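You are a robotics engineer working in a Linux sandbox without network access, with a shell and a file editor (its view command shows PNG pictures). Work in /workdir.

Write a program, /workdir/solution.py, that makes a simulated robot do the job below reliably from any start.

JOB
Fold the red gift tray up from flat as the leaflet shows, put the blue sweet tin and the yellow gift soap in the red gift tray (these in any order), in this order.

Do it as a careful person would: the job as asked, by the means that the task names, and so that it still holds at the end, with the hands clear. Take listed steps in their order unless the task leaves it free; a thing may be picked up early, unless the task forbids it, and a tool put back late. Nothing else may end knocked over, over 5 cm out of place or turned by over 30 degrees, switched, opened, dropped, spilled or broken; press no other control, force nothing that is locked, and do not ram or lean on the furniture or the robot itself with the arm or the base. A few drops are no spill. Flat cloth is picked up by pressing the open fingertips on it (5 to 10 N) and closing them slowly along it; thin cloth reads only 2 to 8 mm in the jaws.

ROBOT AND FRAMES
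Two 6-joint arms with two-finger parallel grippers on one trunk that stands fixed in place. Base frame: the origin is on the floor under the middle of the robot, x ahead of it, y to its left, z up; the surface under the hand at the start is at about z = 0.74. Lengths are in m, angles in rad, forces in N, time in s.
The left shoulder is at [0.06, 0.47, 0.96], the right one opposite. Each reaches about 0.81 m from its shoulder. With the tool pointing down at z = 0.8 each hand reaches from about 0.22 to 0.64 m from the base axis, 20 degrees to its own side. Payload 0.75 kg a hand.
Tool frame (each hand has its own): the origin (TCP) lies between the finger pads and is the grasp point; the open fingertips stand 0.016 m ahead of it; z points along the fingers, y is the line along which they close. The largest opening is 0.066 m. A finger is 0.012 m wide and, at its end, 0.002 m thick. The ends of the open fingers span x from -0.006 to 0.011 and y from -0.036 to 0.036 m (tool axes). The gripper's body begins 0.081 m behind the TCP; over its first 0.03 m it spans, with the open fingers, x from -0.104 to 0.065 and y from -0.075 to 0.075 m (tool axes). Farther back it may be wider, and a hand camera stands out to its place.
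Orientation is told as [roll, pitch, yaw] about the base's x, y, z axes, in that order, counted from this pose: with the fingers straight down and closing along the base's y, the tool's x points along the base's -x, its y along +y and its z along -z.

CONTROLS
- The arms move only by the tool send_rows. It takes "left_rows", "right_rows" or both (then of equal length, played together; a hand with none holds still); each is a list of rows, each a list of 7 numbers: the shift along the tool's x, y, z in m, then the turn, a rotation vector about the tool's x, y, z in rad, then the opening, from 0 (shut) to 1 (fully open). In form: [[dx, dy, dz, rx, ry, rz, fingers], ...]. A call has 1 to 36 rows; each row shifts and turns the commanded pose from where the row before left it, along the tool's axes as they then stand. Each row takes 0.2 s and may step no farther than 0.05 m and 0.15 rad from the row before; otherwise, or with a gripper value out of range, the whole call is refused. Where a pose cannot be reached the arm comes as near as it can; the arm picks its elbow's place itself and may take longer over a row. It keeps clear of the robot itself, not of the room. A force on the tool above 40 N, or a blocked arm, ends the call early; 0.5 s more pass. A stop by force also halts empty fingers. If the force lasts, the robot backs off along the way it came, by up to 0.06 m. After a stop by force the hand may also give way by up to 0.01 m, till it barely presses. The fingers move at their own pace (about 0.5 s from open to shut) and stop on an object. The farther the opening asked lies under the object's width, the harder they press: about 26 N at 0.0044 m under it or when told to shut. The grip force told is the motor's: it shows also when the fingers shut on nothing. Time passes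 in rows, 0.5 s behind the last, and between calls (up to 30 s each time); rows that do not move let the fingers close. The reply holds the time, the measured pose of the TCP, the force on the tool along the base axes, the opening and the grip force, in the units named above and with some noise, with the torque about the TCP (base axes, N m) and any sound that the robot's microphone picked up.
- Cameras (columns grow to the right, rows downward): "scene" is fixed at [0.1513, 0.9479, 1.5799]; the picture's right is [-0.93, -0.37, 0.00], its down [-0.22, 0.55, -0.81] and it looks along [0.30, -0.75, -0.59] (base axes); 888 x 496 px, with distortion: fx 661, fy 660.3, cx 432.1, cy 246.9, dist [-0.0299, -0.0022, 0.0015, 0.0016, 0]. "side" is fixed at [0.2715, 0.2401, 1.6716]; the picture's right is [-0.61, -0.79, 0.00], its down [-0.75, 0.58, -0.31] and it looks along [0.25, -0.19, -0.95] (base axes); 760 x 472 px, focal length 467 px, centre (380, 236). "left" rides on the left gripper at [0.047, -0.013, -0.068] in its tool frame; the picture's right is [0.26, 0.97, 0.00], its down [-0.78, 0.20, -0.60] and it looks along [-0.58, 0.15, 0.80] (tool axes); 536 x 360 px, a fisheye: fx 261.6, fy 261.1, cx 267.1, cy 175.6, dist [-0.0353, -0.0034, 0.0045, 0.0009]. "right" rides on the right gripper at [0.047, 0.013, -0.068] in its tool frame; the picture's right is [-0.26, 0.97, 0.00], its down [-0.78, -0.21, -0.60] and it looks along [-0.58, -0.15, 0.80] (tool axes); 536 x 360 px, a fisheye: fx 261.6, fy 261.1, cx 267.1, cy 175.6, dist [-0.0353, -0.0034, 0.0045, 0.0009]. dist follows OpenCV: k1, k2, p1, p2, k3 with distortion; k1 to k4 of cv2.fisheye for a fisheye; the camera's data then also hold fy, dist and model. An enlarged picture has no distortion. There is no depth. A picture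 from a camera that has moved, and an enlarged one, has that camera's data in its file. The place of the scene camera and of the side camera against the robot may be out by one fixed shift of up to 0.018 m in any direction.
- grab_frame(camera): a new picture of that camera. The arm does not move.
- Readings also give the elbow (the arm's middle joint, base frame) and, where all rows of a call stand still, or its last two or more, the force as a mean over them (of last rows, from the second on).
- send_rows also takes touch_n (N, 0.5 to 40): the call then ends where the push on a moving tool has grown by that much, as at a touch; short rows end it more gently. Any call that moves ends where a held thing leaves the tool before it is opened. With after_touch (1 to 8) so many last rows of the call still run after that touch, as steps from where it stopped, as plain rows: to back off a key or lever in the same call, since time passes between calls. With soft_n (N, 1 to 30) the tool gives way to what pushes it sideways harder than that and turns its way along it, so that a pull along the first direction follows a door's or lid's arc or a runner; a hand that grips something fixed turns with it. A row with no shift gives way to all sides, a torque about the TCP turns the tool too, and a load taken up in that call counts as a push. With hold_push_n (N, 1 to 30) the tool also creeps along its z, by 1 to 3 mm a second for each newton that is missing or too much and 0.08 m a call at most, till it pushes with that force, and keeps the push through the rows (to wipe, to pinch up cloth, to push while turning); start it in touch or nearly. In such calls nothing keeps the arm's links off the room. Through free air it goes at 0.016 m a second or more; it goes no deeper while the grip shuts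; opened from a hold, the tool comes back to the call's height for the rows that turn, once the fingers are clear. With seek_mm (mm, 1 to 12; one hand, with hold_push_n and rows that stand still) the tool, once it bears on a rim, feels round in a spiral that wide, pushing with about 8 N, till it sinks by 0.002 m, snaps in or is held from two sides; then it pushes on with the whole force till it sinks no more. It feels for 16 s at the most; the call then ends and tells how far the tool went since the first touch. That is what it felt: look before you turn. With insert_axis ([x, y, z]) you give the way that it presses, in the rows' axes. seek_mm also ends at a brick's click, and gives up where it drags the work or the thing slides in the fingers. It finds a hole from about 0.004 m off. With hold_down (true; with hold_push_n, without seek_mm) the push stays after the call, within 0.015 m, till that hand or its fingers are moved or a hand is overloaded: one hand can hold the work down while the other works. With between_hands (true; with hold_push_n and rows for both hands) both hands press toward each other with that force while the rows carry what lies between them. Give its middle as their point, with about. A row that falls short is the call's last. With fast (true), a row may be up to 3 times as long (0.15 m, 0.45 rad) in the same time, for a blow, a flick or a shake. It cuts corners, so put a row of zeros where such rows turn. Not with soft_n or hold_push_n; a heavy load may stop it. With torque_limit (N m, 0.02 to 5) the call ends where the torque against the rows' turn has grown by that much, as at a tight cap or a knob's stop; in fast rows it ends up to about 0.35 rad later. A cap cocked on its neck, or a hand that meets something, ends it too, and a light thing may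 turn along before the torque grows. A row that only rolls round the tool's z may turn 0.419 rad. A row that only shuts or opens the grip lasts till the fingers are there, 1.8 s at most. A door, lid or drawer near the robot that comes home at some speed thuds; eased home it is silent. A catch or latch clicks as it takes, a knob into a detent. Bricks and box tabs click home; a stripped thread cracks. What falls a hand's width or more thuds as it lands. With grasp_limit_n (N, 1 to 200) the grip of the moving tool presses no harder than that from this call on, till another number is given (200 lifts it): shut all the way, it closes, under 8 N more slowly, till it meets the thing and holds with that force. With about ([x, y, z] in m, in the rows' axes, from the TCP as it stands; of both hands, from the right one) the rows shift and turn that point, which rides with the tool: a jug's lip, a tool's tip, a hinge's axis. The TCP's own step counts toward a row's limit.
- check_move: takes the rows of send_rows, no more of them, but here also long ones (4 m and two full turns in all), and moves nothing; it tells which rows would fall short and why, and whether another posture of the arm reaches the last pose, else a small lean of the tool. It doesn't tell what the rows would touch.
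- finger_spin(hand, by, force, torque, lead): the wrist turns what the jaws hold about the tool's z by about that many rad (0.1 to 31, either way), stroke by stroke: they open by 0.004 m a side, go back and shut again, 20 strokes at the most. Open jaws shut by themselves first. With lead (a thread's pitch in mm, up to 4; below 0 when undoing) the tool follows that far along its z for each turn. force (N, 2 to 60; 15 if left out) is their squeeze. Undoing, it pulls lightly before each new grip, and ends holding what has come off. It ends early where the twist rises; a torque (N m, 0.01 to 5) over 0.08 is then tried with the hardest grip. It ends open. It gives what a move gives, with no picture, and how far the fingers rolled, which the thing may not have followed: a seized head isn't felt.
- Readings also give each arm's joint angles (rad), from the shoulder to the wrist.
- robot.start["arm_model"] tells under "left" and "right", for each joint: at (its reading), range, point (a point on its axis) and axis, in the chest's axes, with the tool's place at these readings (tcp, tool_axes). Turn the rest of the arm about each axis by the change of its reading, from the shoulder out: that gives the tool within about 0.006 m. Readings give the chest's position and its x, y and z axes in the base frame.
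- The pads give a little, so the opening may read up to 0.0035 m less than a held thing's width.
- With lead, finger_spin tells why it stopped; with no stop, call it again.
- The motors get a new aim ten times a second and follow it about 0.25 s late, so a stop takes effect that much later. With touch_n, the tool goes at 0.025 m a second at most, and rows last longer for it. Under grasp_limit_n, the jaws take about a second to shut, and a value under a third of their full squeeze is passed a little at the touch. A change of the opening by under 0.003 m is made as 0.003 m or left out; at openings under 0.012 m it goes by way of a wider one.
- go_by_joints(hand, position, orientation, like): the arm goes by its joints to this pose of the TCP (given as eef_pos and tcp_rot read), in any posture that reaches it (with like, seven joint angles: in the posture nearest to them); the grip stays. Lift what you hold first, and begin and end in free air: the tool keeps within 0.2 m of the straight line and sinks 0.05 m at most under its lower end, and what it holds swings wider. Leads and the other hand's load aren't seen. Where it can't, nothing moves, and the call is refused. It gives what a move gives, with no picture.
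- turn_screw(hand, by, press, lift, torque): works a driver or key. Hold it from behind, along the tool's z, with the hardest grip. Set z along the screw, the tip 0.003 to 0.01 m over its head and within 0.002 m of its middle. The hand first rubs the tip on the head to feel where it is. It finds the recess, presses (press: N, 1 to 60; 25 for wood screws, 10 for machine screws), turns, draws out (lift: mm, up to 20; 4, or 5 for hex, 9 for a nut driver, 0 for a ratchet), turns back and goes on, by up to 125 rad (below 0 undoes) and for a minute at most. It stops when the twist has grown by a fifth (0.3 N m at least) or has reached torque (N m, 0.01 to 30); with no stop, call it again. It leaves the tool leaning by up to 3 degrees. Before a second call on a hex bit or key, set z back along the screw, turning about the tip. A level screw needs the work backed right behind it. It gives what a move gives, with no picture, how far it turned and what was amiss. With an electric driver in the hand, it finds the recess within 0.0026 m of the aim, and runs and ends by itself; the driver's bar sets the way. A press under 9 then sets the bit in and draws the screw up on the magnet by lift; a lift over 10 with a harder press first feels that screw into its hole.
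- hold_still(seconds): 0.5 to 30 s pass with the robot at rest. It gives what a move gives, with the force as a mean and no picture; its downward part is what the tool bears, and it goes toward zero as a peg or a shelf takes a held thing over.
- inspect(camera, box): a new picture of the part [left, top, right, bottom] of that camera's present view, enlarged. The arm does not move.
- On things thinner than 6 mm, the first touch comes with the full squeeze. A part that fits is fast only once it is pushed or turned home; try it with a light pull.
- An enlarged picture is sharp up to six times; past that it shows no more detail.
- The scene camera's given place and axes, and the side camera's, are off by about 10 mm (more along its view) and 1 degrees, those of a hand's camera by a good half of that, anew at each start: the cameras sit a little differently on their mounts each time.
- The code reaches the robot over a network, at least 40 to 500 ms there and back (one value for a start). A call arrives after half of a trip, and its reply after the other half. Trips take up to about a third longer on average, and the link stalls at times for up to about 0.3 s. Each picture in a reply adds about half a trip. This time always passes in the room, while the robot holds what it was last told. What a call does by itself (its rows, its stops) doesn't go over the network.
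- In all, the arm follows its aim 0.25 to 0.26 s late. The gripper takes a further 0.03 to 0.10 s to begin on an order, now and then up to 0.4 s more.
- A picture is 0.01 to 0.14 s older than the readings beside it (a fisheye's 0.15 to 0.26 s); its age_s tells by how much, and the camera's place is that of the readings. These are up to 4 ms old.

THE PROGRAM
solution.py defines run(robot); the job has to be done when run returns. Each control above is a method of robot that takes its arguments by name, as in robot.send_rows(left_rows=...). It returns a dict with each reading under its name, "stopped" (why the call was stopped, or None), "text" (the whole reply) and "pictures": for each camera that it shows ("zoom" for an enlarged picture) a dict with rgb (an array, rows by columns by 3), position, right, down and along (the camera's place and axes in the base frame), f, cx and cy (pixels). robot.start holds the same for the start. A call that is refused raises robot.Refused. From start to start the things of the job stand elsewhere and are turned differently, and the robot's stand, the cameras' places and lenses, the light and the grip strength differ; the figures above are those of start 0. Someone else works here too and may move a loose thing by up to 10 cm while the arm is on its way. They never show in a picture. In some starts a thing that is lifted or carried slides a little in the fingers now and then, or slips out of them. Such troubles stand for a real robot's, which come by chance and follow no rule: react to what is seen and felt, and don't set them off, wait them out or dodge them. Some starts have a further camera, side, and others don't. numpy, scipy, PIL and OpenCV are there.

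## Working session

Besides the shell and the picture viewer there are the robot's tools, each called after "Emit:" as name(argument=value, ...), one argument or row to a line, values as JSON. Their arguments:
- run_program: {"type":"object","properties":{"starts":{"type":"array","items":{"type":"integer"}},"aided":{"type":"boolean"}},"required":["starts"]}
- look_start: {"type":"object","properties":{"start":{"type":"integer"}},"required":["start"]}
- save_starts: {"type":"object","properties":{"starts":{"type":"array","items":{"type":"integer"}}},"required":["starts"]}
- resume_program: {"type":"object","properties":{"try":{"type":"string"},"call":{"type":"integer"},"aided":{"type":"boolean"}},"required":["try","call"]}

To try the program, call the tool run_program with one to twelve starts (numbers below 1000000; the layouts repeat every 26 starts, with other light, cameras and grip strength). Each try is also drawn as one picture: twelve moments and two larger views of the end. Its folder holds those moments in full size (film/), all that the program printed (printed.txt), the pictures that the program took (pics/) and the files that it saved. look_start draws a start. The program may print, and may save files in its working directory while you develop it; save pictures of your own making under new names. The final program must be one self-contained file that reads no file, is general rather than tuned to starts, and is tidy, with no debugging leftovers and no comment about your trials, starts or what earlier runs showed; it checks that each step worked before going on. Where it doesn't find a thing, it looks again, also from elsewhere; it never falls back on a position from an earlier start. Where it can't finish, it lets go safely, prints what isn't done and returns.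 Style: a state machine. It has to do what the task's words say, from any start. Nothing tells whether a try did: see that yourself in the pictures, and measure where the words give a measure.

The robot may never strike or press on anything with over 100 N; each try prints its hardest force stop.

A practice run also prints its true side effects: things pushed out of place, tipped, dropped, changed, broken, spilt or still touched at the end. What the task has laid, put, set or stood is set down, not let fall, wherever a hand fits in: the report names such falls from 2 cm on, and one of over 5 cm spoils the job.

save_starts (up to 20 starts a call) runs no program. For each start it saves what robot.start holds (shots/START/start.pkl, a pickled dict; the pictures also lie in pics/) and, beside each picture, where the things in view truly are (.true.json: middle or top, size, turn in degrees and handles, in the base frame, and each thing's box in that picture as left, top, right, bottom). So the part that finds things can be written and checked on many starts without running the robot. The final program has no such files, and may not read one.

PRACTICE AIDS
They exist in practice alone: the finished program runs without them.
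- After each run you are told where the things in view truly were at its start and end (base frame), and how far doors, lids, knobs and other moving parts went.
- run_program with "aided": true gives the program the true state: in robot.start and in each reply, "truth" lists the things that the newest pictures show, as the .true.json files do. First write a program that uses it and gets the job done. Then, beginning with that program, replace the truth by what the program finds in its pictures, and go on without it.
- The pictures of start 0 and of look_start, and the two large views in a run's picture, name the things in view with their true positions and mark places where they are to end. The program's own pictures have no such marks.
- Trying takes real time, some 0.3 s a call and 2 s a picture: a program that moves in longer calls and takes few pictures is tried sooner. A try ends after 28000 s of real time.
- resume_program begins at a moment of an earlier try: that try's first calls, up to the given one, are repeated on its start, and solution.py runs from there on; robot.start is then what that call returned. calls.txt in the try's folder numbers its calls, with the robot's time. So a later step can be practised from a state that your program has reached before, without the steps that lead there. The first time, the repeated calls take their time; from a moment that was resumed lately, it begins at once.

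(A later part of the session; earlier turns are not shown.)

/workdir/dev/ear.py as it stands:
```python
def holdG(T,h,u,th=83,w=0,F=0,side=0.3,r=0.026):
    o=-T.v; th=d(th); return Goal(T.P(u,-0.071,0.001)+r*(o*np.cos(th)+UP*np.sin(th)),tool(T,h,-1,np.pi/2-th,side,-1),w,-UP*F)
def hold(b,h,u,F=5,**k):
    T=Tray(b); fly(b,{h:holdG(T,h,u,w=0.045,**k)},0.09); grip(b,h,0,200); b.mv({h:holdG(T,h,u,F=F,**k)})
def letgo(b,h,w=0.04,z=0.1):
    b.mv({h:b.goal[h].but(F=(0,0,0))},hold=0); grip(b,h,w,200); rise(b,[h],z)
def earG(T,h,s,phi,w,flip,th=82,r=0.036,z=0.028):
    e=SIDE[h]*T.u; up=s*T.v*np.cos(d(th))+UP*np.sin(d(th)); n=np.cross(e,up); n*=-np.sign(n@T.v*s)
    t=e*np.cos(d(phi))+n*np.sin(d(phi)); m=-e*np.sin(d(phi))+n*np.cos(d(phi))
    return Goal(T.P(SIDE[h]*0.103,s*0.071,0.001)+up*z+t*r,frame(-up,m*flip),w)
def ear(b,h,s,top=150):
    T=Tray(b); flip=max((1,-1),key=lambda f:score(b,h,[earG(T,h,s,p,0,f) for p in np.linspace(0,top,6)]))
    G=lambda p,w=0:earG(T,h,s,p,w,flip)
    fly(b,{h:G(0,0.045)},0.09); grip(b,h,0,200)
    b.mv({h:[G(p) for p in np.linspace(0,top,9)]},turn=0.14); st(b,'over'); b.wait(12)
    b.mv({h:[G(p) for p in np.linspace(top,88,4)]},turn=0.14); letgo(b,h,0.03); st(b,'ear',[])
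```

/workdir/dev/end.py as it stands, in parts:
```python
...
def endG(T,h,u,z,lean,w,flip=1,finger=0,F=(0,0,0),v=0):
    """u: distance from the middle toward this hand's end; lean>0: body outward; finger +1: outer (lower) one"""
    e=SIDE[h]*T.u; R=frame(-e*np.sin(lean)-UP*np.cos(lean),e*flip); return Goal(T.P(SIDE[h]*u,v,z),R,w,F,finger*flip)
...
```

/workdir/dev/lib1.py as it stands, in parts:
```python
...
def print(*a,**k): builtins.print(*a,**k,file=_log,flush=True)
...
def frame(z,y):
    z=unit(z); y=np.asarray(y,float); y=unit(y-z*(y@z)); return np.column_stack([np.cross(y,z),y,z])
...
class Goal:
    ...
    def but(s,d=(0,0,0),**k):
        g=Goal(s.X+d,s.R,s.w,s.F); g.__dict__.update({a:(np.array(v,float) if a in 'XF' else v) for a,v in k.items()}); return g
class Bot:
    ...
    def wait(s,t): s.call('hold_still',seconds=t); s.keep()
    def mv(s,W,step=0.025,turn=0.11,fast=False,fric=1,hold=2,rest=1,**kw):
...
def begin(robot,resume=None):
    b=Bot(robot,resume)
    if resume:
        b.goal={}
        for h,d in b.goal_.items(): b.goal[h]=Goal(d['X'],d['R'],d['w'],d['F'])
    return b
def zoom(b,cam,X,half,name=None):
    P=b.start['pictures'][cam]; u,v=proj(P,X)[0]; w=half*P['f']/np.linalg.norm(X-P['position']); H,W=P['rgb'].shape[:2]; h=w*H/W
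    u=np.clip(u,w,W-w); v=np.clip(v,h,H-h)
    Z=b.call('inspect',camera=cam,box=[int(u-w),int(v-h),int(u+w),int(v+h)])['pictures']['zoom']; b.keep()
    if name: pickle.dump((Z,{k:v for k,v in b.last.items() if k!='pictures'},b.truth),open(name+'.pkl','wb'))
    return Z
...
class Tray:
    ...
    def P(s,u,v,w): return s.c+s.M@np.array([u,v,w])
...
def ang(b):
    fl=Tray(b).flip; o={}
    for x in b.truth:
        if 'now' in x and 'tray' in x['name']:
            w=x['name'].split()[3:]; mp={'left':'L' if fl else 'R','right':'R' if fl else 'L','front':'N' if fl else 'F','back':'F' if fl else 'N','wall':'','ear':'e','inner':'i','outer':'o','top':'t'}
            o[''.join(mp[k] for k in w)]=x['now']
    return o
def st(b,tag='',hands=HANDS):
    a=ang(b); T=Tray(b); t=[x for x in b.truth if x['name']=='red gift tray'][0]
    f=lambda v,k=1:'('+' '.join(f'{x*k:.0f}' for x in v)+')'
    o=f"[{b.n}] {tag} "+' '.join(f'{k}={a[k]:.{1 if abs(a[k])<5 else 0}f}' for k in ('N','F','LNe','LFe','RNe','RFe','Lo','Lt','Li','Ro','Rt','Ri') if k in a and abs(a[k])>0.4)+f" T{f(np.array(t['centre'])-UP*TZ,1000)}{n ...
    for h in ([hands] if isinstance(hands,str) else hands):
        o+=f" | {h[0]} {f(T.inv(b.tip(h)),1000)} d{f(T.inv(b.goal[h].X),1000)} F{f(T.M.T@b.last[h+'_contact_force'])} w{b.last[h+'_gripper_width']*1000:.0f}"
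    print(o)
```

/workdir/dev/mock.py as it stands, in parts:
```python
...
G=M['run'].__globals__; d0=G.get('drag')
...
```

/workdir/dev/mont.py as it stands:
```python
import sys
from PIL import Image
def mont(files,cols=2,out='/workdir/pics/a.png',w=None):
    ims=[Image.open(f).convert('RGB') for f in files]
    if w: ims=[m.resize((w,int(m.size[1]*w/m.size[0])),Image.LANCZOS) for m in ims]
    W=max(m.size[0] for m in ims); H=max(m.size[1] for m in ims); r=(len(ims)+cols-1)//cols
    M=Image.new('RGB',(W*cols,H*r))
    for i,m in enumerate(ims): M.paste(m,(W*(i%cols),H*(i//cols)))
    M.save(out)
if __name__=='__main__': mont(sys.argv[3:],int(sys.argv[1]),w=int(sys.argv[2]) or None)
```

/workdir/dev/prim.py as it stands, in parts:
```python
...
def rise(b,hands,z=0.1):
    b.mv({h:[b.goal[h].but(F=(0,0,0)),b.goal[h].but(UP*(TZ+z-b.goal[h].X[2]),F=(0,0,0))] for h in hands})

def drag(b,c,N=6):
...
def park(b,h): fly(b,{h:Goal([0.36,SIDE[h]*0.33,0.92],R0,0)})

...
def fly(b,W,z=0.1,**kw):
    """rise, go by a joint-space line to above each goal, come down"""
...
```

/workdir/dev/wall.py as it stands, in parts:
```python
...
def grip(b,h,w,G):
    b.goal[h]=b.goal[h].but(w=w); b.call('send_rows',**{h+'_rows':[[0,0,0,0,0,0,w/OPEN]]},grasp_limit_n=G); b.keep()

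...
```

View /workdir/start0/pics/000_scene.png

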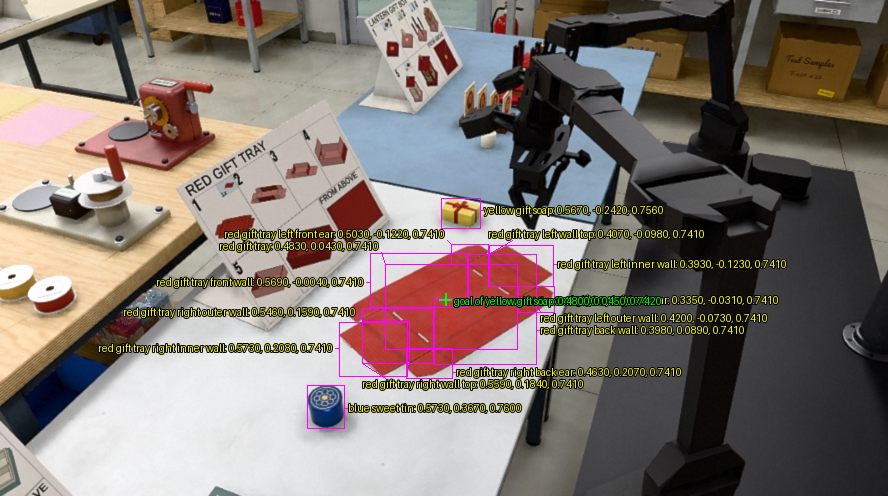

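```bash
cd /workdir; ls; ls runs/047_start4 runs/048_start4; cat runs/047_start4/log.txt; cat runs/048_start4/log.txt; tail -30 runs/047_start4/calls.txt | cut -c1-200; cat runs/047_start4/printed.txt | head -40; cat shots/4/pics/*scene.true.json | head -150
```

```text
dev
pics
runs
shots
solution.py
start0
runs/047_start4:
calls.txt
film
film.png
log.txt
printed.txt
solution.py
start.pkl
states.pkl

runs/048_start4:
calls.txt
film
film.png
log.txt
pics
printed.txt
solution.py
start.pkl
states.pkl
[188] deep N=88 F=86 LNe=90 LFe=90 RNe=89 RFe=88 Lo=89 Lt=100 Li=57 Rt=0.8 Ri=0.9 T(380 -10 1)-4/0 | l (95 0 8) d(93 0 6) F(6 -8 -1) w28
[189] lean N=88 F=86 LNe=90 LFe=90 RNe=89 RFe=88 Lo=89 Lt=100 Li=56 Rt=0.8 Ri=0.9 T(380 -10 1)-4/0 | l (95 1 10) d(93 0 8) F(2 -2 1) w28
   EXTRA 190 ['LOST']
[191] w 0.8 N=87 F=84 LNe=90 LFe=90 RNe=89 RFe=88 Lo=90 Lt=81 Li=87 Rt=0.8 Ri=0.9 T(380 -10 1)-4/0 | l (100 2 11) d(98 0 8) F(2 -1 0) w18
   EXTRA 192 ['LOST']
[193] w 0.5 N=87 F=84 LNe=90 LFe=90 RNe=89 RFe=88 Lo=90 Lt=74 Li=104 Rt=0.8 Ri=0.9 T(381 -10 1)-4/0 | l (102 3 11) d(101 -1 8) F(-1 2 1) w12
[194] w 19.3 N=87 F=84 LNe=90 LFe=90 RNe=89 RFe=88 Lo=90 Lt=72 Li=108 Rt=0.8 Ri=0.9 T(381 -10 1)-4/0 | l (103 3 11) d(104 -1 9) F(2 -3 0) w7
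[195] squeezed N=87 F=84 LNe=90 LFe=90 RNe=89 RFe=88 Lo=90 Lt=72 Li=108 Rt=0.8 Ri=0.9 T(381 -10 1)-4/0 | l (103 3 11) d(104 -1 9) F(3 -2 -0) w7
[197] down N=88 F=84 LNe=90 LFe=90 RNe=89 RFe=88 Lo=90 Lt=73 Li=107 Rt=0.8 Ri=0.9 T(379 -9 1)-3/0 | l (103 5 12) d(106 3 9) F(-2 -0 7) w6
[199] G8 15.6 N=88 F=84 LNe=90 LFe=90 RNe=89 RFe=88 Lo=90 Lt=73 Li=107 Rt=0.8 Ri=0.9 T(379 -8 1)-3/0 | l (102 5 12) d(105 3 9) F(-2 0 8) w6
[201] G3 14.9 N=88 F=84 LNe=90 LFe=90 RNe=89 RFe=88 Lo=90 Lt=74 Li=107 Rt=0.8 Ri=0.9 T(379 -8 1)-3/0 | l (102 5 12) d(105 3 9) F(-2 -0 9) w6
[202] free N=88 F=84 LNe=90 LFe=90 RNe=89 RFe=88 Lo=90 Lt=73 Li=105 Rt=0.8 Ri=0.9 T(379 -8 1)-3/0
[203] off N=88 F=84 LNe=90 LFe=90 RNe=89 RFe=88 Lo=90 Lt=73 Li=105 Rt=0.8 Ri=0.9 T(379 -8 1)-3/0
[207] free N=87 F=84 LNe=90 LFe=90 RNe=89 RFe=88 Lo=90 Lt=73 Li=105 Rt=0.8 Ri=0.9 T(380 -8 1)-3/0
[210] F5 N=87 F=84 LNe=90 LFe=90 RNe=89 RFe=88 Lo=90 Lt=74 Li=105 Rt=0.8 Ri=0.9 T(380 -8 1)-3/0 | l (107 -2 51) d(104 -0 54) F(8 -8 -1) w0
[211] F10 N=87 F=84 LNe=90 LFe=90 RNe=89 RFe=88 Lo=90 Lt=74 Li=105 Rt=0.8 Ri=0.9 T(380 -8 1)-3/0 | l (107 -2 50) d(104 -0 54) F(1 -3 1) w0
[212] F16 N=87 F=84 LNe=90 LFe=90 RNe=89 RFe=88 Lo=90 Lt=74 Li=105 Rt=0.8 Ri=0.9 T(380 -8 1)-3/0 | l (107 -2 50) d(104 -0 54) F(1 -1 10) w0
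[213] F24 N=84 F=84 LNe=90 LFe=90 RNe=89 RFe=88 Lo=90 Lt=74 Li=104 Rt=0.8 Ri=0.9 T(380 -8 1)-3/0 | l (107 -2 49) d(104 -0 54) F(1 -1 21) w0
[214] held N=84 F=84 LNe=90 LFe=90 RNe=89 RFe=88 Lo=90 Lt=74 Li=104 Rt=0.8 Ri=0.9 T(380 -8 1)-3/0 | l (107 -2 49) d(104 -0 54) F(0 -1 20) w0
[215] off N=84 F=84 LNe=90 LFe=90 RNe=89 RFe=88 Lo=90 Lt=74 Li=104 Rt=0.8 Ri=0.9 T(380 -8 1)-3/0
[217] later N=84 F=84 LNe=90 LFe=90 RNe=89 RFe=88 Lo=90 Lt=74 Li=104 Rt=0.8 Ri=0.9 T(380 -8 1)-3/0
174 625.1 s send_rows
175 627.8 s send_rows
176 630.2 s send_rows
177 640.8 s hold_still
178 643.6 s send_rows
179 646.6 s send_rows
180 649.3 s send_rows
181 652.2 s send_rows
182 654.8 s send_rows
183 656.6 s send_rows
184 658.6 s send_rows
185 660.8 s send_rows
186 662.9 s send_rows
187 665.4 s send_rows
188 667.8 s send_rows
189 669.2 s send_rows
190 671.0 s send_rows
191 672.0 s send_rows
192 673.6 s send_rows
193 674.6 s send_rows
194 676.4 s send_rows
195 677.2 s send_rows
196 679.8 s hold_still
197 681.4 s send_rows
198 682.2 s send_rows
199 683.7 s hold_still
200 684.5 s send_rows
201 686.1 s hold_still
202 687.1 s send_rows
203 689.5 s send_rows
{"time_s": 0.0, "things": [{"name": "red gift tray", "centre": [0.444, -0.026, 0.741], "size": [0.211, 0.142, 0.002], "yaw": -85.0, "tilt": 0, "foot_top_z": [0.74, 0.742], "box": [331, 223, 497, 347]}, {"name": "blue sweet tin", "centre": [0.352, 0.346, 0.76], "size": [0.054, 0.054, 0.04], "yaw": 5.0, "tilt": 0, "foot_top_z": [0.74, 0.78], "box": [256, 139, 291, 175]}, {"name": "red gift tray inside", "top": [0.448, -0.025, 0.742], "size": [0.172, 0.116], "yaw": -85.0}, {"name": "yellow gift soap", "centre": [0.5, -0.3, 0.756], "size": [0.075, 0.05, 0.032], "yaw": 172.0, "tilt": 0, "foot_top_z": [0.74, 0.772], "box": [516, 369, 599, 436]}, {"name": "red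 gift tray left inner wall", "centre": [0.427, 0.162, 0.741], "handles": [[0.425, 0.18, 0.741]], "moves": "turns", "axis": [1.0, 0.09, 0.0], "pivot": [0.429, 0.136, 0.741], "now": 0.0, "shut_open": [90.0, 0.0], "box": [307, 191, 398, 232]}, {"name": "red gift tray left wall top", "centre": [0.429, 0.134, 0.741], "moves": "turns", "axis": [1.0, 0.09, 0.0], "pivot": [0.43, 0.132, 0.741], "now": 0.0, "shut_open": [90.0, 0.0], "box": [317, 206, 399, 234]}, {"name": "red gift tray left outer wall", "centre": [0.432, 0.106, 0.741], "moves": "turns", "axis": [1.0, 0.09, 0.0], "pivot": [0.434, 0.08, 0.741], "now": 0.0, "shut_open": [90.0, 0.0], "box": [316, 207, 417, 254]}, {"name": "red gift tray left front ear", "centre": [0.336, 0.1, 0.741], "handles": [[0.338, 0.128, 0.741]], "moves": "turns", "axis": [1.0, 0.09, 0.0], "pivot": [0.337, 0.068, 0.741], "now": 0.0, "shut_open": [90.0, 0.0], "box": [290, 231, 331, 265]}, {"name": "red gift tray left back ear", "centre": [0.527, 0.118, 0.741], "handles": [[0.52, 0.145, 0.741]], "moves": "turns", "axis": [1.0, 0.09, 0.0], "pivot": [0.532, 0.086, 0.741], "now": 0.0, "shut_open": [90.0, 0.0], "box": [399, 197, 446, 223]}, {"name": "red gift tray right front ear", "centre": [0.361, -0.169, 0.741], "handles": [[0.368, -0.196, 0.741]], "moves": "turns", "axis": [-1.0, -0.09, 0.0], "pivot": [0.357, -0.137, 0.741], "now": 0.0, "shut_open": [90.0, 0.0], "box": [363, 346, 425, 394]}, {"name": "red gift tray front wall", "centre": [0.347, -0.034, 0.741], "moves": "turns", "axis": [-0.09, 1.0, 0.0], "pivot": [0.373, -0.032, 0.741], "now": 0.0, "shut_open": [90.0, 0.0], "box": [298, 254, 400, 362]}, {"name": "red gift tray right outer wall", "centre": [0.456, -0.157, 0.741], "moves": "turns", "axis": [-1.0, -0.09, 0.0], "pivot": [0.454, -0.131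, 0.741], "now": 0.0, "shut_open": [90.0, 0.0], "box": [401, 306, 521, 375]}, {"name": "red gift tray right wall top", "centre": [0.459, -0.185, 0.741], "moves": "turns", "axis": [-1.0, -0.09, 0.0], "pivot": [0.459, -0.183, 0.741], "now": 0.0, "shut_open": [90.0, 0.0], "box": [425, 331, 520, 376]}, {"name": "red gift tray right inner wall", "centre": [0.462, -0.213, 0.741], "handles": [[0.463, -0.231, 0.741]], "moves": "turns", "axis": [-1.0, -0.09, 0.0], "pivot": [0.459, -0.187, 0.741], "now": 0.0, "shut_open": [90.0, 0.0], "box": [426, 333, 544, 405]}, {"name": "red gift tray back wall", "centre": [0.541, -0.017, 0.741], "moves": "turns", "axis": [0.09, -1.0, 0.0], "pivot": [0.515, -0.019, 0.741], "now": 0.0, "shut_open": [90.0, 0.0], "box": [418, 214, 527, 305]}, {"name": "red gift tray right back ear", "centre": [0.552, -0.151, 0.741], "handles": [[0.55, -0.179, 0.741]], "moves": "turns", "axis": [-1.0, -0.09, 0.0], "pivot": [0.551, -0.119, 0.741], "now": 0.0, "shut_open": [90.0, 0.0], "box": [497, 291, 548, 335]}]}
```

```bash
cd /workdir/dev; cat > e28.py <<'EOF'
def run(robot):
    b=begin(robot,('046_start4',187) if REAL else None); B='left'
    if not REAL: drag(b,(0.385,0)); park(b,'right'); fly(b,{B:endG(Tray(b),B,0.09,0.03,0.3,0.03)})
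    c0=b.call
    def call(n,**k):
        r=c0(n,**k); open('raw.txt','a').write(f'=== {b.n} {n} {[k for k in r]}\n'+r['text']+'\n'); return r
    b.call=call
    T=Tray(b); G=lambda z,a,w,F=0:endG(T,B,0.107,z,a,w,1,1,-UP*F)
    b.mv({B:[G(0.018,0,0.028),G(0.006,0,0.028)]},step=0.004); st(b,'deep',B)
    b.mv({B:G(0.009,-0.1,0.028)},step=0.004); st(b,'lean',B)
    for w in (0.018,0.012,0.006): b.mv({B:G(0.009,-0.1,w)},step=0.002); st(b,f'w {b.last[B+"_gripper_force"]}',B)
    grip(b,B,0,200); st(b,'squeezed',B); b.wait(2)
    grip(b,B,0.03,200); st(b,'free',[]); rise(b,[B]); st(b,'off',[])
    R=frame(-UP,T.u); G=lambda u,z,F=0,w=0:Goal(T.P(u,0,z),R,w,-UP*F)
    for u in (0.101,0.098):
        fly(b,{B:G(u,0.07)})
        for F in (5,12,20): b.mv({B:G(u,0.054,F)},step=0.005); st(b,f'F{F}',B)
        zoom(b,'scene',T.P(0.1,0,0.03),0.07)
        rise(b,[B]); st(b,'off',[])
    print(b.truth)
EOF
cat lib1.py coll.py prim.py wall.py ear.py end.py e28.py > ../solution.py; python mock.py; tail -5 /tmp/mock/log.txt | cut -c1-200; python - <<'EOF'
import json,glob
for s in range(26):
    t=json.load(open(glob.glob(f'/workdir/shots/{s}/pics/*scene.true.json')[0]))['things']
    d={x['name']:x for x in t}
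    print(s,[ (d[n]['size']) for n in ('red gift tray','blue sweet tin','yellow gift soap') if n in d], len(glob.glob(f'/workdir/shots/{s}/pics/*side.png')))
EOF
```

```text
re': [0.462, -0.213, 0.741], 'handles': [[0.463, -0.231, 0.741]], 'moves': 'turns', 'axis': [-1.0, -0.09, 0.0], 'pivot': [0.459, -0.187, 0.741], 'now': 0.0, 'shut_open': [90.0, 0.0]}, {'name': 'red gift tray back wall', 'centre': [0.541, -0.017, 0.741], 'moves': 'turns', 'axis': [0.09, -1.0, 0.0], 'pivot': [0.515, -0.019, 0.741], 'now': 0.0, 'shut_open': [90.0, 0.0]}, {'name': 'red gift tray right back ear', 'centre': [0.552, -0.151, 0.741], 'handles': [[0.55, -0.179, 0.741]], 'moves': 'turns', 'axis': [-1.0, -0.09, 0.0], 'pivot': [0.551, -0.119, 0.741], 'now': 0.0, 'shut_open': [90.0, 0.0]}]

[25] F5  T(385 0 1)0/0 | l (100 -1 50) d(98 0 54) F(-0 0 0) w0
[26] F12  T(385 0 1)0/0 | l (104 -4 40) d(98 0 54) F(-0 0 0) w0
[27] F20  T(385 0 1)0/0 | l (109 -8 29) d(98 0 54) F(-0 0 0) w0
[29] off  T(385 0 1)0/0
[{'name': 'red gift tray', 'centre': [0.385, 0, 0.741], 'size': [0.211, 0.142, 0.002], 'yaw': np.float64(-90.0), 'tilt': 0, 'foot_top_z': [0.74, 0.742]}, {'name': 'blue sweet tin', 'centre': [0.352, 0
0 [[0.211, 0.142, 0.002], [0.054, 0.054, 0.04], [0.075, 0.05, 0.032]] 1
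1 [[0.211, 0.142, 0.002], [0.054, 0.054, 0.04], [0.075, 0.05, 0.032]] 1
2 [[0.211, 0.142, 0.002], [0.054, 0.054, 0.04], [0.075, 0.05, 0.032]] 1
3 [[0.211, 0.142, 0.002], [0.054, 0.054, 0.04], [0.075, 0.05, 0.032]] 1
4 [[0.211, 0.142, 0.002], [0.054, 0.054, 0.04], [0.075, 0.05, 0.032]] 1
5 [[0.211, 0.142, 0.002], [0.054, 0.054, 0.04], [0.075, 0.05, 0.032]] 1
6 [[0.211, 0.142, 0.002], [0.054, 0.054, 0.04], [0.075, 0.05, 0.032]] 1
7 [[0.211, 0.142, 0.002], [0.054, 0.054, 0.04], [0.075, 0.05, 0.032]] 1
8 [[0.211, 0.142, 0.002], [0.054, 0.054, 0.04], [0.075, 0.05, 0.032]] 1
9 [[0.211, 0.142, 0.002], [0.054, 0.054, 0.04], [0.075, 0.05, 0.032]] 1
10 [[0.211, 0.142, 0.002], [0.054, 0.054, 0.04], [0.075, 0.05, 0.032]] 1
11 [[0.211, 0.142, 0.002], [0.054, 0.054, 0.04], [0.075, 0.05, 0.032]] 1
12 [[0.211, 0.142, 0.002], [0.054, 0.054, 0.04], [0.075, 0.05, 0.032]] 1
13 [[0.211, 0.142, 0.002], [0.054, 0.054, 0.04], [0.075, 0.05, 0.032]] 1
14 [[0.211, 0.142, 0.002], [0.054, 0.054, 0.04], [0.075, 0.05, 0.032]] 1
15 [[0.211, 0.142, 0.002], [0.054, 0.054, 0.04], [0.075, 0.05, 0.032]] 1
16 [[0.211, 0.142, 0.002], [0.054, 0.054, 0.04], [0.075, 0.05, 0.032]] 1
17 [[0.211, 0.142, 0.002], [0.054, 0.054, 0.04], [0.075, 0.05, 0.032]] 1
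18 [[0.211, 0.142, 0.002], [0.054, 0.054, 0.04], [0.075, 0.05, 0.032]] 1
19 [[0.211, 0.142, 0.002], [0.054, 0.054, 0.04], [0.075, 0.05, 0.032]] 1
20 [[0.211, 0.142, 0.002], [0.054, 0.054, 0.04], [0.075, 0.05, 0.032]] 1
21 [[0.211, 0.142, 0.002], [0.054, 0.054, 0.04], [0.075, 0.05, 0.032]] 1
22 [[0.211, 0.142, 0.002], [0.054, 0.054, 0.04], [0.075, 0.05, 0.032]] 1
23 [[0.211, 0.142, 0.002], [0.054, 0.054, 0.04], [0.075, 0.05, 0.032]] 1
24 [[0.211, 0.142, 0.002], [0.054, 0.054, 0.04], [0.075, 0.05, 0.032]] 1
25 [[0.211, 0.142, 0.002], [0.054, 0.054, 0.04], [0.075, 0.05, 0.032]] 1
```

Emit:
resume_program(
  try="046_start4",
  call=187,
  aided=true,
)

```text
start 4: the program ran to its end; ended at 704 s after 23 calls; force stops 0; side effects: gift tray back is still touched; picture: runs/049_start4/film.png
truly, at the start (base frame, m): red gift tray middle [0.444, -0.026, 0.741], turned -85.0 degrees; blue sweet tin middle [0.352, 0.346, 0.76], turned 5.0 degrees; red gift tray inside top [0.448, -0.025, 0.742], turned -85.0 degrees; yellow gift soap middle [0.5, -0.3, 0.756], turned 172.0 degrees; red gift tray left inner wall middle [0.427, 0.162, 0.741], turned to 0.0 degrees (shut 90.0, open 0.0); red gift tray left wall top middle [0.429, 0.134, 0.741], turned to 0.0 degrees (shut 90.0, open 0.0); red gift tray left outer wall middle [0.432, 0.106, 0.741], turned to 0.0 degrees (shut 90.0, open 0.0); red gift tray left front ear middle [0.336, 0.1, 0.741], turned to 0.0 degrees (shut 90.0, open 0.0); red gift tray left back ear middle [0.527, 0.118, 0.741], turned to 0.0 degrees (shut 90.0, open 0.0); red gift tray right front ear middle [0.361, -0.169, 0.741], turned to 0.0 degrees (shut 90.0, open 0.0); red gift tray front wall middle [0.347,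 -0.034, 0.741], turned to 0.0 degrees (shut 90.0, open 0.0); red gift tray right outer wall middle [0.456, -0.157, 0.741], turned to 0.0 degrees (shut 90.0, open 0.0); red gift tray right wall top middle [0.459, -0.185, 0.741], turned to 0.0 degrees (shut 90.0, open 0.0); red gift tray right inner wall middle [0.462, -0.213, 0.741], turned to 0.0 degrees (shut 90.0, open 0.0); red gift tray back wall middle [0.541, -0.017, 0.741], turned to 0.0 degrees (shut 90.0, open 0.0); red gift tray right back ear middle [0.552, -0.151, 0.741], turned to 0.0 degrees (shut 90.0, open 0.0)
truly, at the end (base frame, m): red gift tray middle [0.381, -0.009, 0.741], turned 86.0 degrees; blue sweet tin middle [0.531, 0.39, 0.76], turned 6.0 degrees; red gift tray inside top [0.377, -0.009, 0.742], turned 86.0 degrees; yellow gift soap middle [0.5, -0.3, 0.756], turned 172.0 degrees; red gift tray left back ear middle [0.334, -0.111, 0.767], turned to 88.9 degrees (shut 90.0, open 0.0); red gift tray right inner wall middle [0.388, 0.106, 0.791], turned to 60.5 degrees (shut 90.0, open 0.0); red gift tray back wall middle [0.309, -0.005, 0.767], turned to 87.6 degrees (shut 90.0, open 0.0); red gift tray right wall top middle [0.39, 0.131, 0.781], turned to 55.2 degrees (shut 90.0, open 0.0); red gift tray right front ear middle [0.43, 0.093, 0.769], turned to 87.2 degrees (shut 90.0, open 0.0); red gift tray left outer wall middle [0.372, -0.141, 0.741], turned to 0.4 degrees (shut 90.0, open 0.0); red gift tray right outer wall middle [0.389, 0.114, 0.76], turned to 47.0 degrees (shut 90.0, open 0.0); red gift tray right back ear middle [0.347, 0.097, 0.767], turned to 89.5 degrees (shut 90.0, open 0.0); red gift tray left wall top middle [0.37, -0.169, 0.741], turned to 0.8 degrees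 (shut 90.0, open 0.0); red gift tray left front ear middle [0.416, -0.116, 0.769], turned to 87.9 degrees (shut 90.0, open 0.0); red gift tray left inner wall middle [0.369, -0.197, 0.742], turned to 0.9 degrees (shut 90.0, open 0.0); red gift tray front wall middle [0.455, -0.014, 0.767], turned to 83.1 degrees (shut 90.0, open 0.0)
truly, parts that move: red gift tray left inner wall turns from 90 (shut) to 0 (open) degrees: 0 at the start, 0 to 0.9 on the way, 0.9 at the end; red gift tray left wall top turns from 90 (shut) to 0 (open) degrees: 0 at the start, 0 to 0.8 on the way, 0.8 at the end; red gift tray left outer wall turns from 90 (shut) to 0 (open) degrees: 0 at the start, 0 to 0.4 on the way, 0.4 at the end; red gift tray left front ear turns from 90 (shut) to 0 (open) degrees: 0 at the start, 0 to 87.9 on the way, 87.9 at the end; red gift tray left back ear turns from 90 (shut) to 0 (open) degrees: 0 at the start, 0 to 88.9 on the way, 88.9 at the end; red gift tray right front ear turns from 90 (shut) to 0 (open) degrees: 0 at the start, 0 to 90 on the way, 87.2 at the end; red gift tray front wall turns from 90 (shut) to 0 (open) degrees: 0 at the start, 0 to 86.9 on the way, 83.1 at the end; red gift tray right outer wall turns from 90 (shut) to 0 (open) degrees: 0 at the start, 0 to 90.5 on the way, 47 at the end
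```

```bash
cd /workdir/runs/049_start4; cut -c1-220 log.txt; grep -v -E '^(left_|right_|chest)' raw.txt | cut -c1-260 | head -90; python ../../dev/mont.py 2 700 pics/*zoom*.png
```

```text
[188] deep N=88 F=86 LNe=90 LFe=90 RNe=89 RFe=88 Lo=89 Lt=100 Li=58 Rt=0.8 Ri=0.9 T(380 -10 1)-4/0 | l (96 -0 6) d(93 0 6) F(0 -2 -0) w28
[189] lean N=88 F=86 LNe=90 LFe=90 RNe=89 RFe=88 Lo=89 Lt=100 Li=56 Rt=0.8 Ri=0.9 T(380 -10 1)-4/0 | l (95 1 10) d(93 0 8) F(3 -4 0) w28
   EXTRA 190 ['LOST']
[191] w 0.9 N=87 F=85 LNe=90 LFe=90 RNe=89 RFe=88 Lo=89 Lt=84 Li=85 Rt=0.8 Ri=0.9 T(381 -10 1)-4/0 | l (100 1 10) d(98 -1 8) F(7 -5 0) w18
   EXTRA 192 ['LOST']
[193] w 0.0 N=88 F=84 LNe=90 LFe=90 RNe=89 RFe=88 Lo=90 Lt=74 Li=104 Rt=0.8 Ri=0.9 T(381 -11 1)-4/0 | l (103 3 10) d(102 -1 8) F(-0 2 -1) w12
[194] w 22.5 N=88 F=84 LNe=90 LFe=90 RNe=89 RFe=88 Lo=90 Lt=71 Li=109 Rt=0.8 Ri=0.9 T(381 -10 1)-4/0 | l (102 2 10) d(104 -1 9) F(5 -5 -1) w7
[195] squeezed N=88 F=84 LNe=90 LFe=90 RNe=89 RFe=88 Lo=90 Lt=71 Li=109 Rt=0.8 Ri=0.9 T(381 -10 1)-4/0 | l (103 2 11) d(104 -1 9) F(6 -5 -1) w7
[197] free N=88 F=84 LNe=90 LFe=90 RNe=89 RFe=88 Lo=89 Lt=72 Li=92 Rt=0.8 Ri=0.9 T(381 -10 1)-4/0
[198] off N=88 F=81 LNe=90 LFe=86 RNe=89 RFe=88 Lo=52 Lt=52 Li=59 Rt=0.8 Ri=0.9 T(381 -10 1)-4/0
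[200] F5 N=88 F=84 LNe=90 LFe=86 RNe=89 RFe=88 Lo=51 Lt=54 Li=61 Rt=0.8 Ri=0.9 T(381 -9 1)-4/0 | l (102 -1 51) d(100 -1 54) F(6 -7 -1) w0
[201] F12 N=88 F=84 LNe=90 LFe=86 RNe=89 RFe=88 Lo=51 Lt=54 Li=61 Rt=0.8 Ri=0.9 T(381 -9 1)-4/0 | l (102 -2 51) d(100 -1 54) F(-1 -1 5) w0
[202] F20 N=87 F=87 LNe=90 LFe=86 RNe=89 RFe=88 Lo=49 Lt=56 Li=63 Rt=0.8 Ri=0.9 T(381 -9 1)-4/0 | l (103 -2 48) d(100 -1 54) F(-3 3 15) w0
[204] off N=88 F=84 LNe=90 LFe=86 RNe=89 RFe=88 Lo=49 Lt=55 Li=60 Rt=0.8 Ri=0.9 T(381 -9 1)-4/0
[206] F5 N=88 F=85 LNe=90 LFe=87 RNe=89 RFe=88 Lo=48 Lt=55 Li=62 Rt=0.8 Ri=0.9 T(381 -9 1)-4/0 | l (99 -3 51) d(97 -1 54) F(0 -1 0) w0
[207] F12 N=88 F=86 LNe=90 LFe=87 RNe=89 RFe=88 Lo=48 Lt=55 Li=63 Rt=0.8 Ri=0.9 T(381 -9 1)-4/0 | l (99 -3 50) d(97 -1 54) F(-3 3 5) w0
[208] F20 N=87 F=87 LNe=90 LFe=87 RNe=89 RFe=88 Lo=47 Lt=56 Li=64 Rt=0.8 Ri=0.9 T(381 -9 1)-4/0 | l (100 -2 49) d(97 -1 54) F(-4 4 15) w0
[210] off N=88 F=83 LNe=90 LFe=87 RNe=89 RFe=88 Lo=47 Lt=55 Li=60 Rt=0.8 Ri=0.9 T(381 -9 1)-4/0
[{'name': 'red gift tray', 'centre': [0.381, -0.009, 0.741], 'size': [0.211, 0.142, 0.002], 'yaw': 86.0, 'tilt': 0, 'foot_top_z': [0.74, 0.742]}, {'name': 'blue sweet tin', 'centre': [0.531, 0.39, 0.76], 'size': [0.054, 
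=== 188 send_rows ['stopped', 'text', 'time_s', 'left_eef_pos', 'left_tcp_rot', 'left_contact_force', 'left_torque', 'left_gripper_width', 'left_gripper_force', 'left_joint angles', 'left_elbow', 'right_eef_pos', 'right_tcp_rot', 'right_contact_force', 'right_
time_s: 667.8
left joints allow a turn about the tool's z of: [3.84, -2.269]
stops so far: 1, the hardest at 40 N
=== 189 send_rows ['stopped', 'text', 'time_s', 'left_eef_pos', 'left_tcp_rot', 'left_contact_force', 'left_torque', 'left_gripper_width', 'left_gripper_force', 'left_joint angles', 'left_elbow', 'right_eef_pos', 'right_tcp_rot', 'right_contact_force', 'right_
time_s: 669.2
left joints allow a turn about the tool's z of: [3.84, -2.094]
stops so far: 1, the hardest at 40 N
=== 190 send_rows ['stopped', 'text', 'time_s', 'left_eef_pos', 'left_tcp_rot', 'left_contact_force', 'left_torque', 'left_gripper_width', 'left_gripper_force', 'left_joint angles', 'left_elbow', 'right_eef_pos', 'right_tcp_rot', 'right_contact_force', 'right_
time_s: 671.1
left joints allow a turn about the tool's z of: [3.84, -2.094]
stops so far: 1, the hardest at 40 N
stopped in row 4 (left hand): the held thing left the tool; the commanded pose is now the measured one
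=== 191 send_rows ['stopped', 'text', 'time_s', 'left_eef_pos', 'left_tcp_rot', 'left_contact_force', 'left_torque', 'left_gripper_width', 'left_gripper_force', 'left_joint angles', 'left_elbow', 'right_eef_pos', 'right_tcp_rot', 'right_contact_force', 'right_
time_s: 672.3
left joints allow a turn about the tool's z of: [3.84, -2.094]
right joints allow a turn about the tool's z of: [0.698, -5.411]
stops so far: 1, the hardest at 40 N
=== 192 send_rows ['stopped', 'text', 'time_s', 'left_eef_pos', 'left_tcp_rot', 'left_contact_force', 'left_torque', 'left_gripper_width', 'left_gripper_force', 'left_joint angles', 'left_elbow', 'right_eef_pos', 'right_tcp_rot', 'right_contact_force', 'right_
time_s: 673.6
left joints allow a turn about the tool's z of: [3.84, -2.094]
stops so far: 1, the hardest at 40 N
stopped in row 3 (left hand): the held thing left the tool; the commanded pose is now the measured one
=== 193 send_rows ['stopped', 'text', 'time_s', 'left_eef_pos', 'left_tcp_rot', 'left_contact_force', 'left_torque', 'left_gripper_width', 'left_gripper_force', 'left_joint angles', 'left_elbow', 'right_eef_pos', 'right_tcp_rot', 'right_contact_force', 'right_
time_s: 674.8
left joints allow a turn about the tool's z of: [3.84, -2.094]
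right joints allow a turn about the tool's z of: [0.698, -5.411]
stops so far: 1, the hardest at 40 N
=== 194 send_rows ['stopped', 'text', 'time_s', 'left_eef_pos', 'left_tcp_rot', 'left_contact_force', 'left_torque', 'left_gripper_width', 'left_gripper_force', 'left_joint angles', 'left_elbow', 'right_eef_pos', 'right_tcp_rot', 'right_contact_force', 'right_
time_s: 676.4
left joints allow a turn about the tool's z of: [3.84, -2.094]
stops so far: 1, the hardest at 40 N
=== 195 send_rows ['stopped', 'text', 'time_s', 'left_eef_pos', 'left_tcp_rot', 'left_contact_force', 'left_mean force', 'left_torque', 'left_gripper_width', 'left_gripper_force', 'left_joint angles', 'left_elbow', 'right_eef_pos', 'right_tcp_rot', 'right_cont
time_s: 677.2
left joints allow a turn about the tool's z of: [3.84, -2.094]
stops so far: 1, the hardest at 40 N
=== 196 hold_still ['stopped', 'text', 'time_s', 'left_eef_pos', 'left_tcp_rot', 'left_contact_force', 'left_mean force', 'left_torque', 'left_gripper_width', 'left_gripper_force', 'left_joint angles', 'left_elbow', 'right_eef_pos', 'right_tcp_rot', 'right_con
time_s: 679.8
stops so far: 1, the hardest at 40 N
=== 197 send_rows ['stopped', 'text', 'time_s', 'left_eef_pos', 'left_tcp_rot', 'left_contact_force', 'left_mean force', 'left_torque', 'left_gripper_width', 'left_gripper_force', 'left_joint angles', 'left_elbow', 'right_eef_pos', 'right_tcp_rot', 'right_cont
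time_s: 680.8
left joints allow a turn about the tool's z of: [3.84, -2.094]
stops so far: 1, the hardest at 40 N
=== 198 send_rows ['stopped', 'text', 'time_s', 'left_eef_pos', 'left_tcp_rot', 'left_contact_force', 'left_torque', 'left_gripper_width', 'left_gripper_force', 'left_joint angles', 'left_elbow', 'right_eef_pos', 'right_tcp_rot', 'right_contact_force', 'right_
time_s: 683.0
left joints allow a turn about the tool's z of: [3.84, -2.094]
stops so far: 1, the hardest at 40 N
=== 199 send_rows ['stopped', 'text', 'time_s', 'left_eef_pos', 'left_tcp_rot', 'left_contact_force', 'left_torque', 'left_gripper_width', 'left_gripper_force', 'left_joint angles', 'left_elbow', 'right_eef_pos', 'right_tcp_rot', 'right_contact_force', 'right_
time_s: 685.8
left joints allow a turn about the tool's z of: [3.84, -2.269]
stops so far: 1, the hardest at 40 N
=== 200 send_rows ['stopped', 'text', 'time_s', 'left_eef_pos', 'left_tcp_rot', 'left_contact_force', 'left_torque', 'left_gripper_width', 'left_gripper_force', 'left_joint angles', 'left_elbow', 'right_eef_pos', 'right_tcp_rot', 'right_contact_force', 'right_
time_s: 687.9
left joints allow a turn about the tool's z of: [3.84, -2.269]
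stops so far: 1, the hardest at 40 N
=== 201 send_rows ['stopped', 'text', 'time_s', 'left_eef_pos', 'left_tcp_rot', 'left_contact_force', 'left_mean force', 'left_torque', 'left_gripper_width', 'left_gripper_force', 'left_joint angles', 'left_elbow', 'right_eef_pos', 'right_tcp_rot', 'right_cont
time_s: 689.5
left joints allow a turn about the tool's z of: [3.84, -2.269]
stops so far: 1, the hardest at 40 N
=== 202 send_rows ['stopped', 'text', 'time_s', 'left_eef_pos', 'left_tcp_rot', 'left_contact_force', 'left_mean force', 'left_torque', 'left_gripper_width', 'left_gripper_force', 'left_joint angles', 'left_elbow', 'right_eef_pos', 'right_tcp_rot', 'right_cont
time_s: 691.1
left joints allow a turn about the tool's z of: [3.84, -2.269]
stops so far: 1, the hardest at 40 N
=== 203 inspect ['stopped', 'text', '9.32 times; it has an f, cx and cy of its own', 'truth', 'pictures']
9.32 times; it has an f, cx and cy of its own
=== 204 send_rows ['stopped', 'text', 'time_s', 'left_eef_pos', 'left_tcp_rot', 'left_contact_force', 'left_torque', 'left_gripper_width', 'left_gripper_force', 'left_joint angles', 'left_elbow', 'right_eef_pos', 'right_tcp_rot', 'right_contact_force', 'right_
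time_s: 693.6
left joints allow a turn about the tool's z of: [3.84, -2.269]
stops so far: 1, the hardest at 40 N
=== 205 send_rows ['stopped', 'text', 'time_s', 'left_eef_pos', 'left_tcp_rot', 'left_contact_force', 'left_torque', 'left_gripper_width', 'left_gripper_force', 'left_joint angles', 'left_elbow', 'right_eef_pos', 'right_tcp_rot', 'right_contact_force', 'right_
time_s: 696.5
left joints allow a turn about the tool's z of: [3.84, -2.269]
stops so far: 1, the hardest at 40 N
=== 206 send_rows ['stopped', 'text', 'time_s', 'left_eef_pos', 'left_tcp_rot', 'left_contact_force', 'left_torque', 'left_gripper_width', 'left_gripper_force', 'left_joint angles', 'left_elbow', 'right_eef_pos', 'right_tcp_rot', 'right_contact_force', 'right_
time_s: 698.5
left joints allow a turn about the tool's z of: [3.84, -2.269]
stops so far: 1, the hardest at 40 N
=== 207 send_rows ['stopped', 'text', 'time_s', 'left_eef_pos', 'left_tcp_rot', 'left_contact_force', 'left_mean force', 'left_torque', 'left_gripper_width', 'left_gripper_force', 'left_joint angles', 'left_elbow', 'right_eef_pos', 'right_tcp_rot', 'right_cont
time_s: 700.1
left joints allow a turn about the tool's z of: [3.84, -2.269]
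stops so far: 1, the hardest at 40 N
=== 208 send_rows ['stopped', 'text', 'time_s', 'left_eef_pos', 'left_tcp_rot', 'left_contact_force', 'left_mean force', 'left_torque', 'left_gripper_width', 'left_gripper_force', 'left_joint angles', 'left_elbow', 'right_eef_pos', 'right_tcp_rot', 'right_cont
time_s: 701.7
left joints allow a turn about the tool's z of: [3.84, -2.269]
stops so far: 1, the hardest at 40 N
=== 209 inspect ['stopped', 'text', '9.32 times; it has an f, cx and cy of its own', 'truth', 'pictures']
9.32 times; it has an f, cx and cy of its own
=== 210 send_rows ['stopped', 'text', 'time_s', 'left_eef_pos', 'left_tcp_rot', 'left_contact_force', 'left_torque', 'left_gripper_width', 'left_gripper_force', 'left_joint angles', 'left_elbow', 'right_eef_pos', 'right_tcp_rot', 'right_contact_force', 'right_
time_s: 704.3
left joints allow a turn about the tool's z of: [3.84, -2.269]
```

```bash
cd /workdir/dev; python - <<'EOF'
import json,glob,numpy as np,collections
A=collections.defaultdict(list)
for s in range(26):
    t=json.load(open(glob.glob(f'/workdir/shots/{s}/pics/*scene.true.json')[0]))['things']
    d={x['name']:x for x in t}
    try:
        L=lambda n,k:np.array(d['red gift tray '+n][k]).ravel()
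        u=L('left inner wall','centre')-L('right inner wall','centre'); u/=np.linalg.norm(u); v=np.array([-u[1],u[0],0])
        for n in ('outer wall','wall top','inner wall'):
            for k in ('pivot','centre'): A[n+' '+k].append((L('left '+n,k)-L('right '+n,k))@u/2)
        A['handle'].append((L('left inner wall','handles')-L('right inner wall','handles'))@u/2)
        for k in ('pivot','centre'): A['long '+k].append(abs((L('front wall',k)-L('back wall',k))@v/2))
        for k in ('pivot','centre','handles'):
          for f in('front','back'): A['ear u '+k].append((L(f'left {f} ear',k)-L(f'right {f} ear',k))@u/2)
          for f in('left','right'): A['ear v '+k].append(abs((L(f'{f} front ear',k)-L(f'{f} back ear',k))@v/2))
    except KeyError as e: print(s,e)
for k,v in A.items(): print(k,'%.2f +- %.2f'%(np.mean(v)*1000,np.std(v)*1000/np.sqrt(len(v))))
import pickle
S=pickle.load(open('/workdir/runs/048_start4/states.pkl','rb'))
for n in (195,203,217):
    for x in pickle.loads(S[n])['truth']:
        if 'tray right' in x['name'] and 'ear' not in x['name'] or x['name']=='red gift tray': print(n,{k:v for k,v in x.items() if k in('name','centre','pivot','now','handles','yaw')})
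EOF
ls /workdir/runs/048_start4/pics /workdir/pics
```

```text
0 'red gift tray right front ear'
6 'red gift tray right inner wall'
7 'red gift tray right inner wall'
8 'red gift tray left inner wall'
9 'red gift tray left inner wall'
10 'red gift tray right inner wall'
12 'red gift tray right back ear'
17 'red gift tray right inner wall'
outer wall pivot 105.82 +- 0.04
outer wall centre 131.97 +- 0.05
wall top pivot 157.83 +- 0.04
wall top centre 160.32 +- 0.04
inner wall pivot 162.59 +- 0.05
inner wall centre 188.25 +- 0.04
handle 206.03 +- 0.05
long pivot 71.04 +- 0.06
long centre 97.05 +- 0.04
ear u pivot 103.32 +- 0.03
ear v pivot 97.45 +- 0.04
ear u centre 135.09 +- 0.04
ear v centre 95.61 +- 0.03
ear u handles 162.44 +- 0.04
ear v handles 91.53 +- 0.03
195 {'name': 'red gift tray', 'centre': [0.381, -0.01, 0.741], 'yaw': 86.0}
195 {'name': 'red gift tray right outer wall', 'centre': [0.388, 0.095, 0.767], 'pivot': [0.388, 0.096, 0.741], 'now': 90.5}
195 {'name': 'red gift tray right wall top', 'centre': [0.388, 0.093, 0.794], 'pivot': [0.388, 0.095, 0.793], 'now': 72.2}
195 {'name': 'red gift tray right inner wall', 'centre': [0.388, 0.091, 0.769], 'handles': [[0.388, 0.091, 0.751]], 'pivot': [0.388, 0.09, 0.795], 'now': 108.0}
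203 {'name': 'red gift tray', 'centre': [0.379, -0.008, 0.741], 'yaw': 87.0}
203 {'name': 'red gift tray right outer wall', 'centre': [0.385, 0.098, 0.767], 'pivot': [0.385, 0.097, 0.741], 'now': 89.6}
203 {'name': 'red gift tray right wall top', 'centre': [0.384, 0.095, 0.794], 'pivot': [0.385, 0.098, 0.793], 'now': 73.4}
203 {'name': 'red gift tray right inner wall', 'centre': [0.384, 0.092, 0.769], 'handles': [[0.384, 0.092, 0.751]], 'pivot': [0.384, 0.093, 0.794], 'now': 105.1}
217 {'name': 'red gift tray', 'centre': [0.38, -0.008, 0.741], 'yaw': 87.0}
217 {'name': 'red gift tray right outer wall', 'centre': [0.385, 0.098, 0.767], 'pivot': [0.385, 0.098, 0.741], 'now': 89.5}
217 {'name': 'red gift tray right wall top', 'centre': [0.385, 0.096, 0.794], 'pivot': [0.385, 0.098, 0.793], 'now': 73.8}
217 {'name': 'red gift tray right inner wall', 'centre': [0.385, 0.092, 0.769], 'handles': [[0.385, 0.092, 0.751]], 'pivot': [0.385, 0.094, 0.794], 'now': 104.0}
/workdir/pics:
a.png
g1.png
g2.png
g3.png
g4.png
g5.png
m0.png
m1.png
m2.png

/workdir/runs/048_start4/pics:
256_zoom.json
256_zoom.png
267_zoom.json
267_zoom.png
```

```bash
cd /workdir/dev; cat >> end.py <<'EOF'
def tab(b,h):
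    a=ang(b); k=h[0].upper(); s=np.cumsum(d([a[k+x] for x in 'oti'])); L=np.array([52,4.8,52.8])
    return f"tab(u{105.8+L@np.cos(s):.1f} z{0.8+L@np.sin(s):.2f}) g{b.last[h+'_gripper_force']}"
EOF
cat > e28.py <<'EOF'
def run(robot):
    b=begin(robot,('046_start4',187) if REAL else None); B='left'
    if not REAL: drag(b,(0.385,0)); park(b,'right'); fly(b,{B:endG(Tray(b),B,0.09,0.03,0.3,0.03)})
    T=Tray(b); G=lambda z,a,w,F=0:endG(T,B,0.107,z,a,w,1,1,-UP*F)
    S=lambda t:st(b,t+' '+tab(b,B),B)
    b.mv({B:[G(0.018,0,0.028),G(0.006,0,0.028)]},step=0.004); S('deep')
    b.mv({B:G(0.011,-0.1,0.028)},step=0.004); S('lean')
    for w in (0.018,0.012): b.mv({B:G(0.011,-0.1,w)},step=0.002); S('w')
    b.mv({B:G(0.011,-0.1,0.007).but(w=0)},step=0.002,grasp_limit_n=3); S('G3')
    b.wait(3); S('wait')
    for F in (6,12,18): b.mv({B:G(0.009,-0.1,0.007,F).but(w=0)},step=0.002); S(f'F{F}')
    b.wait(3); S('wait')
    b.mv({B:G(0.006,-0.1,0.007).but(w=0)},step=0.002); S('F0')
    grip(b,B,0.03,200); S('free'); rise(b,[B]); S('off')
    zoom(b,'scene',T.P(0.1,0,0.02),0.09)
EOF
cat lib1.py coll.py prim.py wall.py ear.py end.py e28.py > ../solution.py; python mock.py; tail -2 /tmp/mock/log.txt | cut -c1-200
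```

```text
F6 tab(u215.4 z0.80) g0.2  T(385 0 1)0/0 | l (106 -1 4) d(104 0 9) F(-0 0 0) w0
[16] F12 tab(u215.4 z0.80) g0.2  T(385 0 1)0/0 | l (110 -4 2) d(104 0 9) F(-0 0 0) w0
[17] F18 tab(u215.4 z0.80) g0.2  T(385 0 1)0/0 | l (113 -8 2) d(104 0 9) F(-0 0 0) w0
[18] wait tab(u215.4 z0.80) g0.2  T(385 0 1)0/0 | l (113 -8 2) d(104 0 9) F(-0 0 0) w0
[19] F0 tab(u215.4 z0.80) g0.2  T(385 0 1)0/0 | l (103 2 9) d(104 0 6) F(-0 0 0) w0
[20] free tab(u215.4 z0.80) g0.2  T(385 0 1)0/0 | l (103 2 9) d(104 0 6) F(-0 0 0) w30
[21] off tab(u215.4 z0.80) g0.2  T(385 0 1)0/0 | l (103 2 103) d(104 0 100) F(-0 0 0) w30

[20] free tab(u215.4 z0.80) g0.2  T(385 0 1)0/0 | l (103 2 9) d(104 0 6) F(-0 0 0) w30
[21] off tab(u215.4 z0.80) g0.2  T(385 0 1)0/0 | l (103 2 103) d(104 0 100) F(-0 0 0) w30
```

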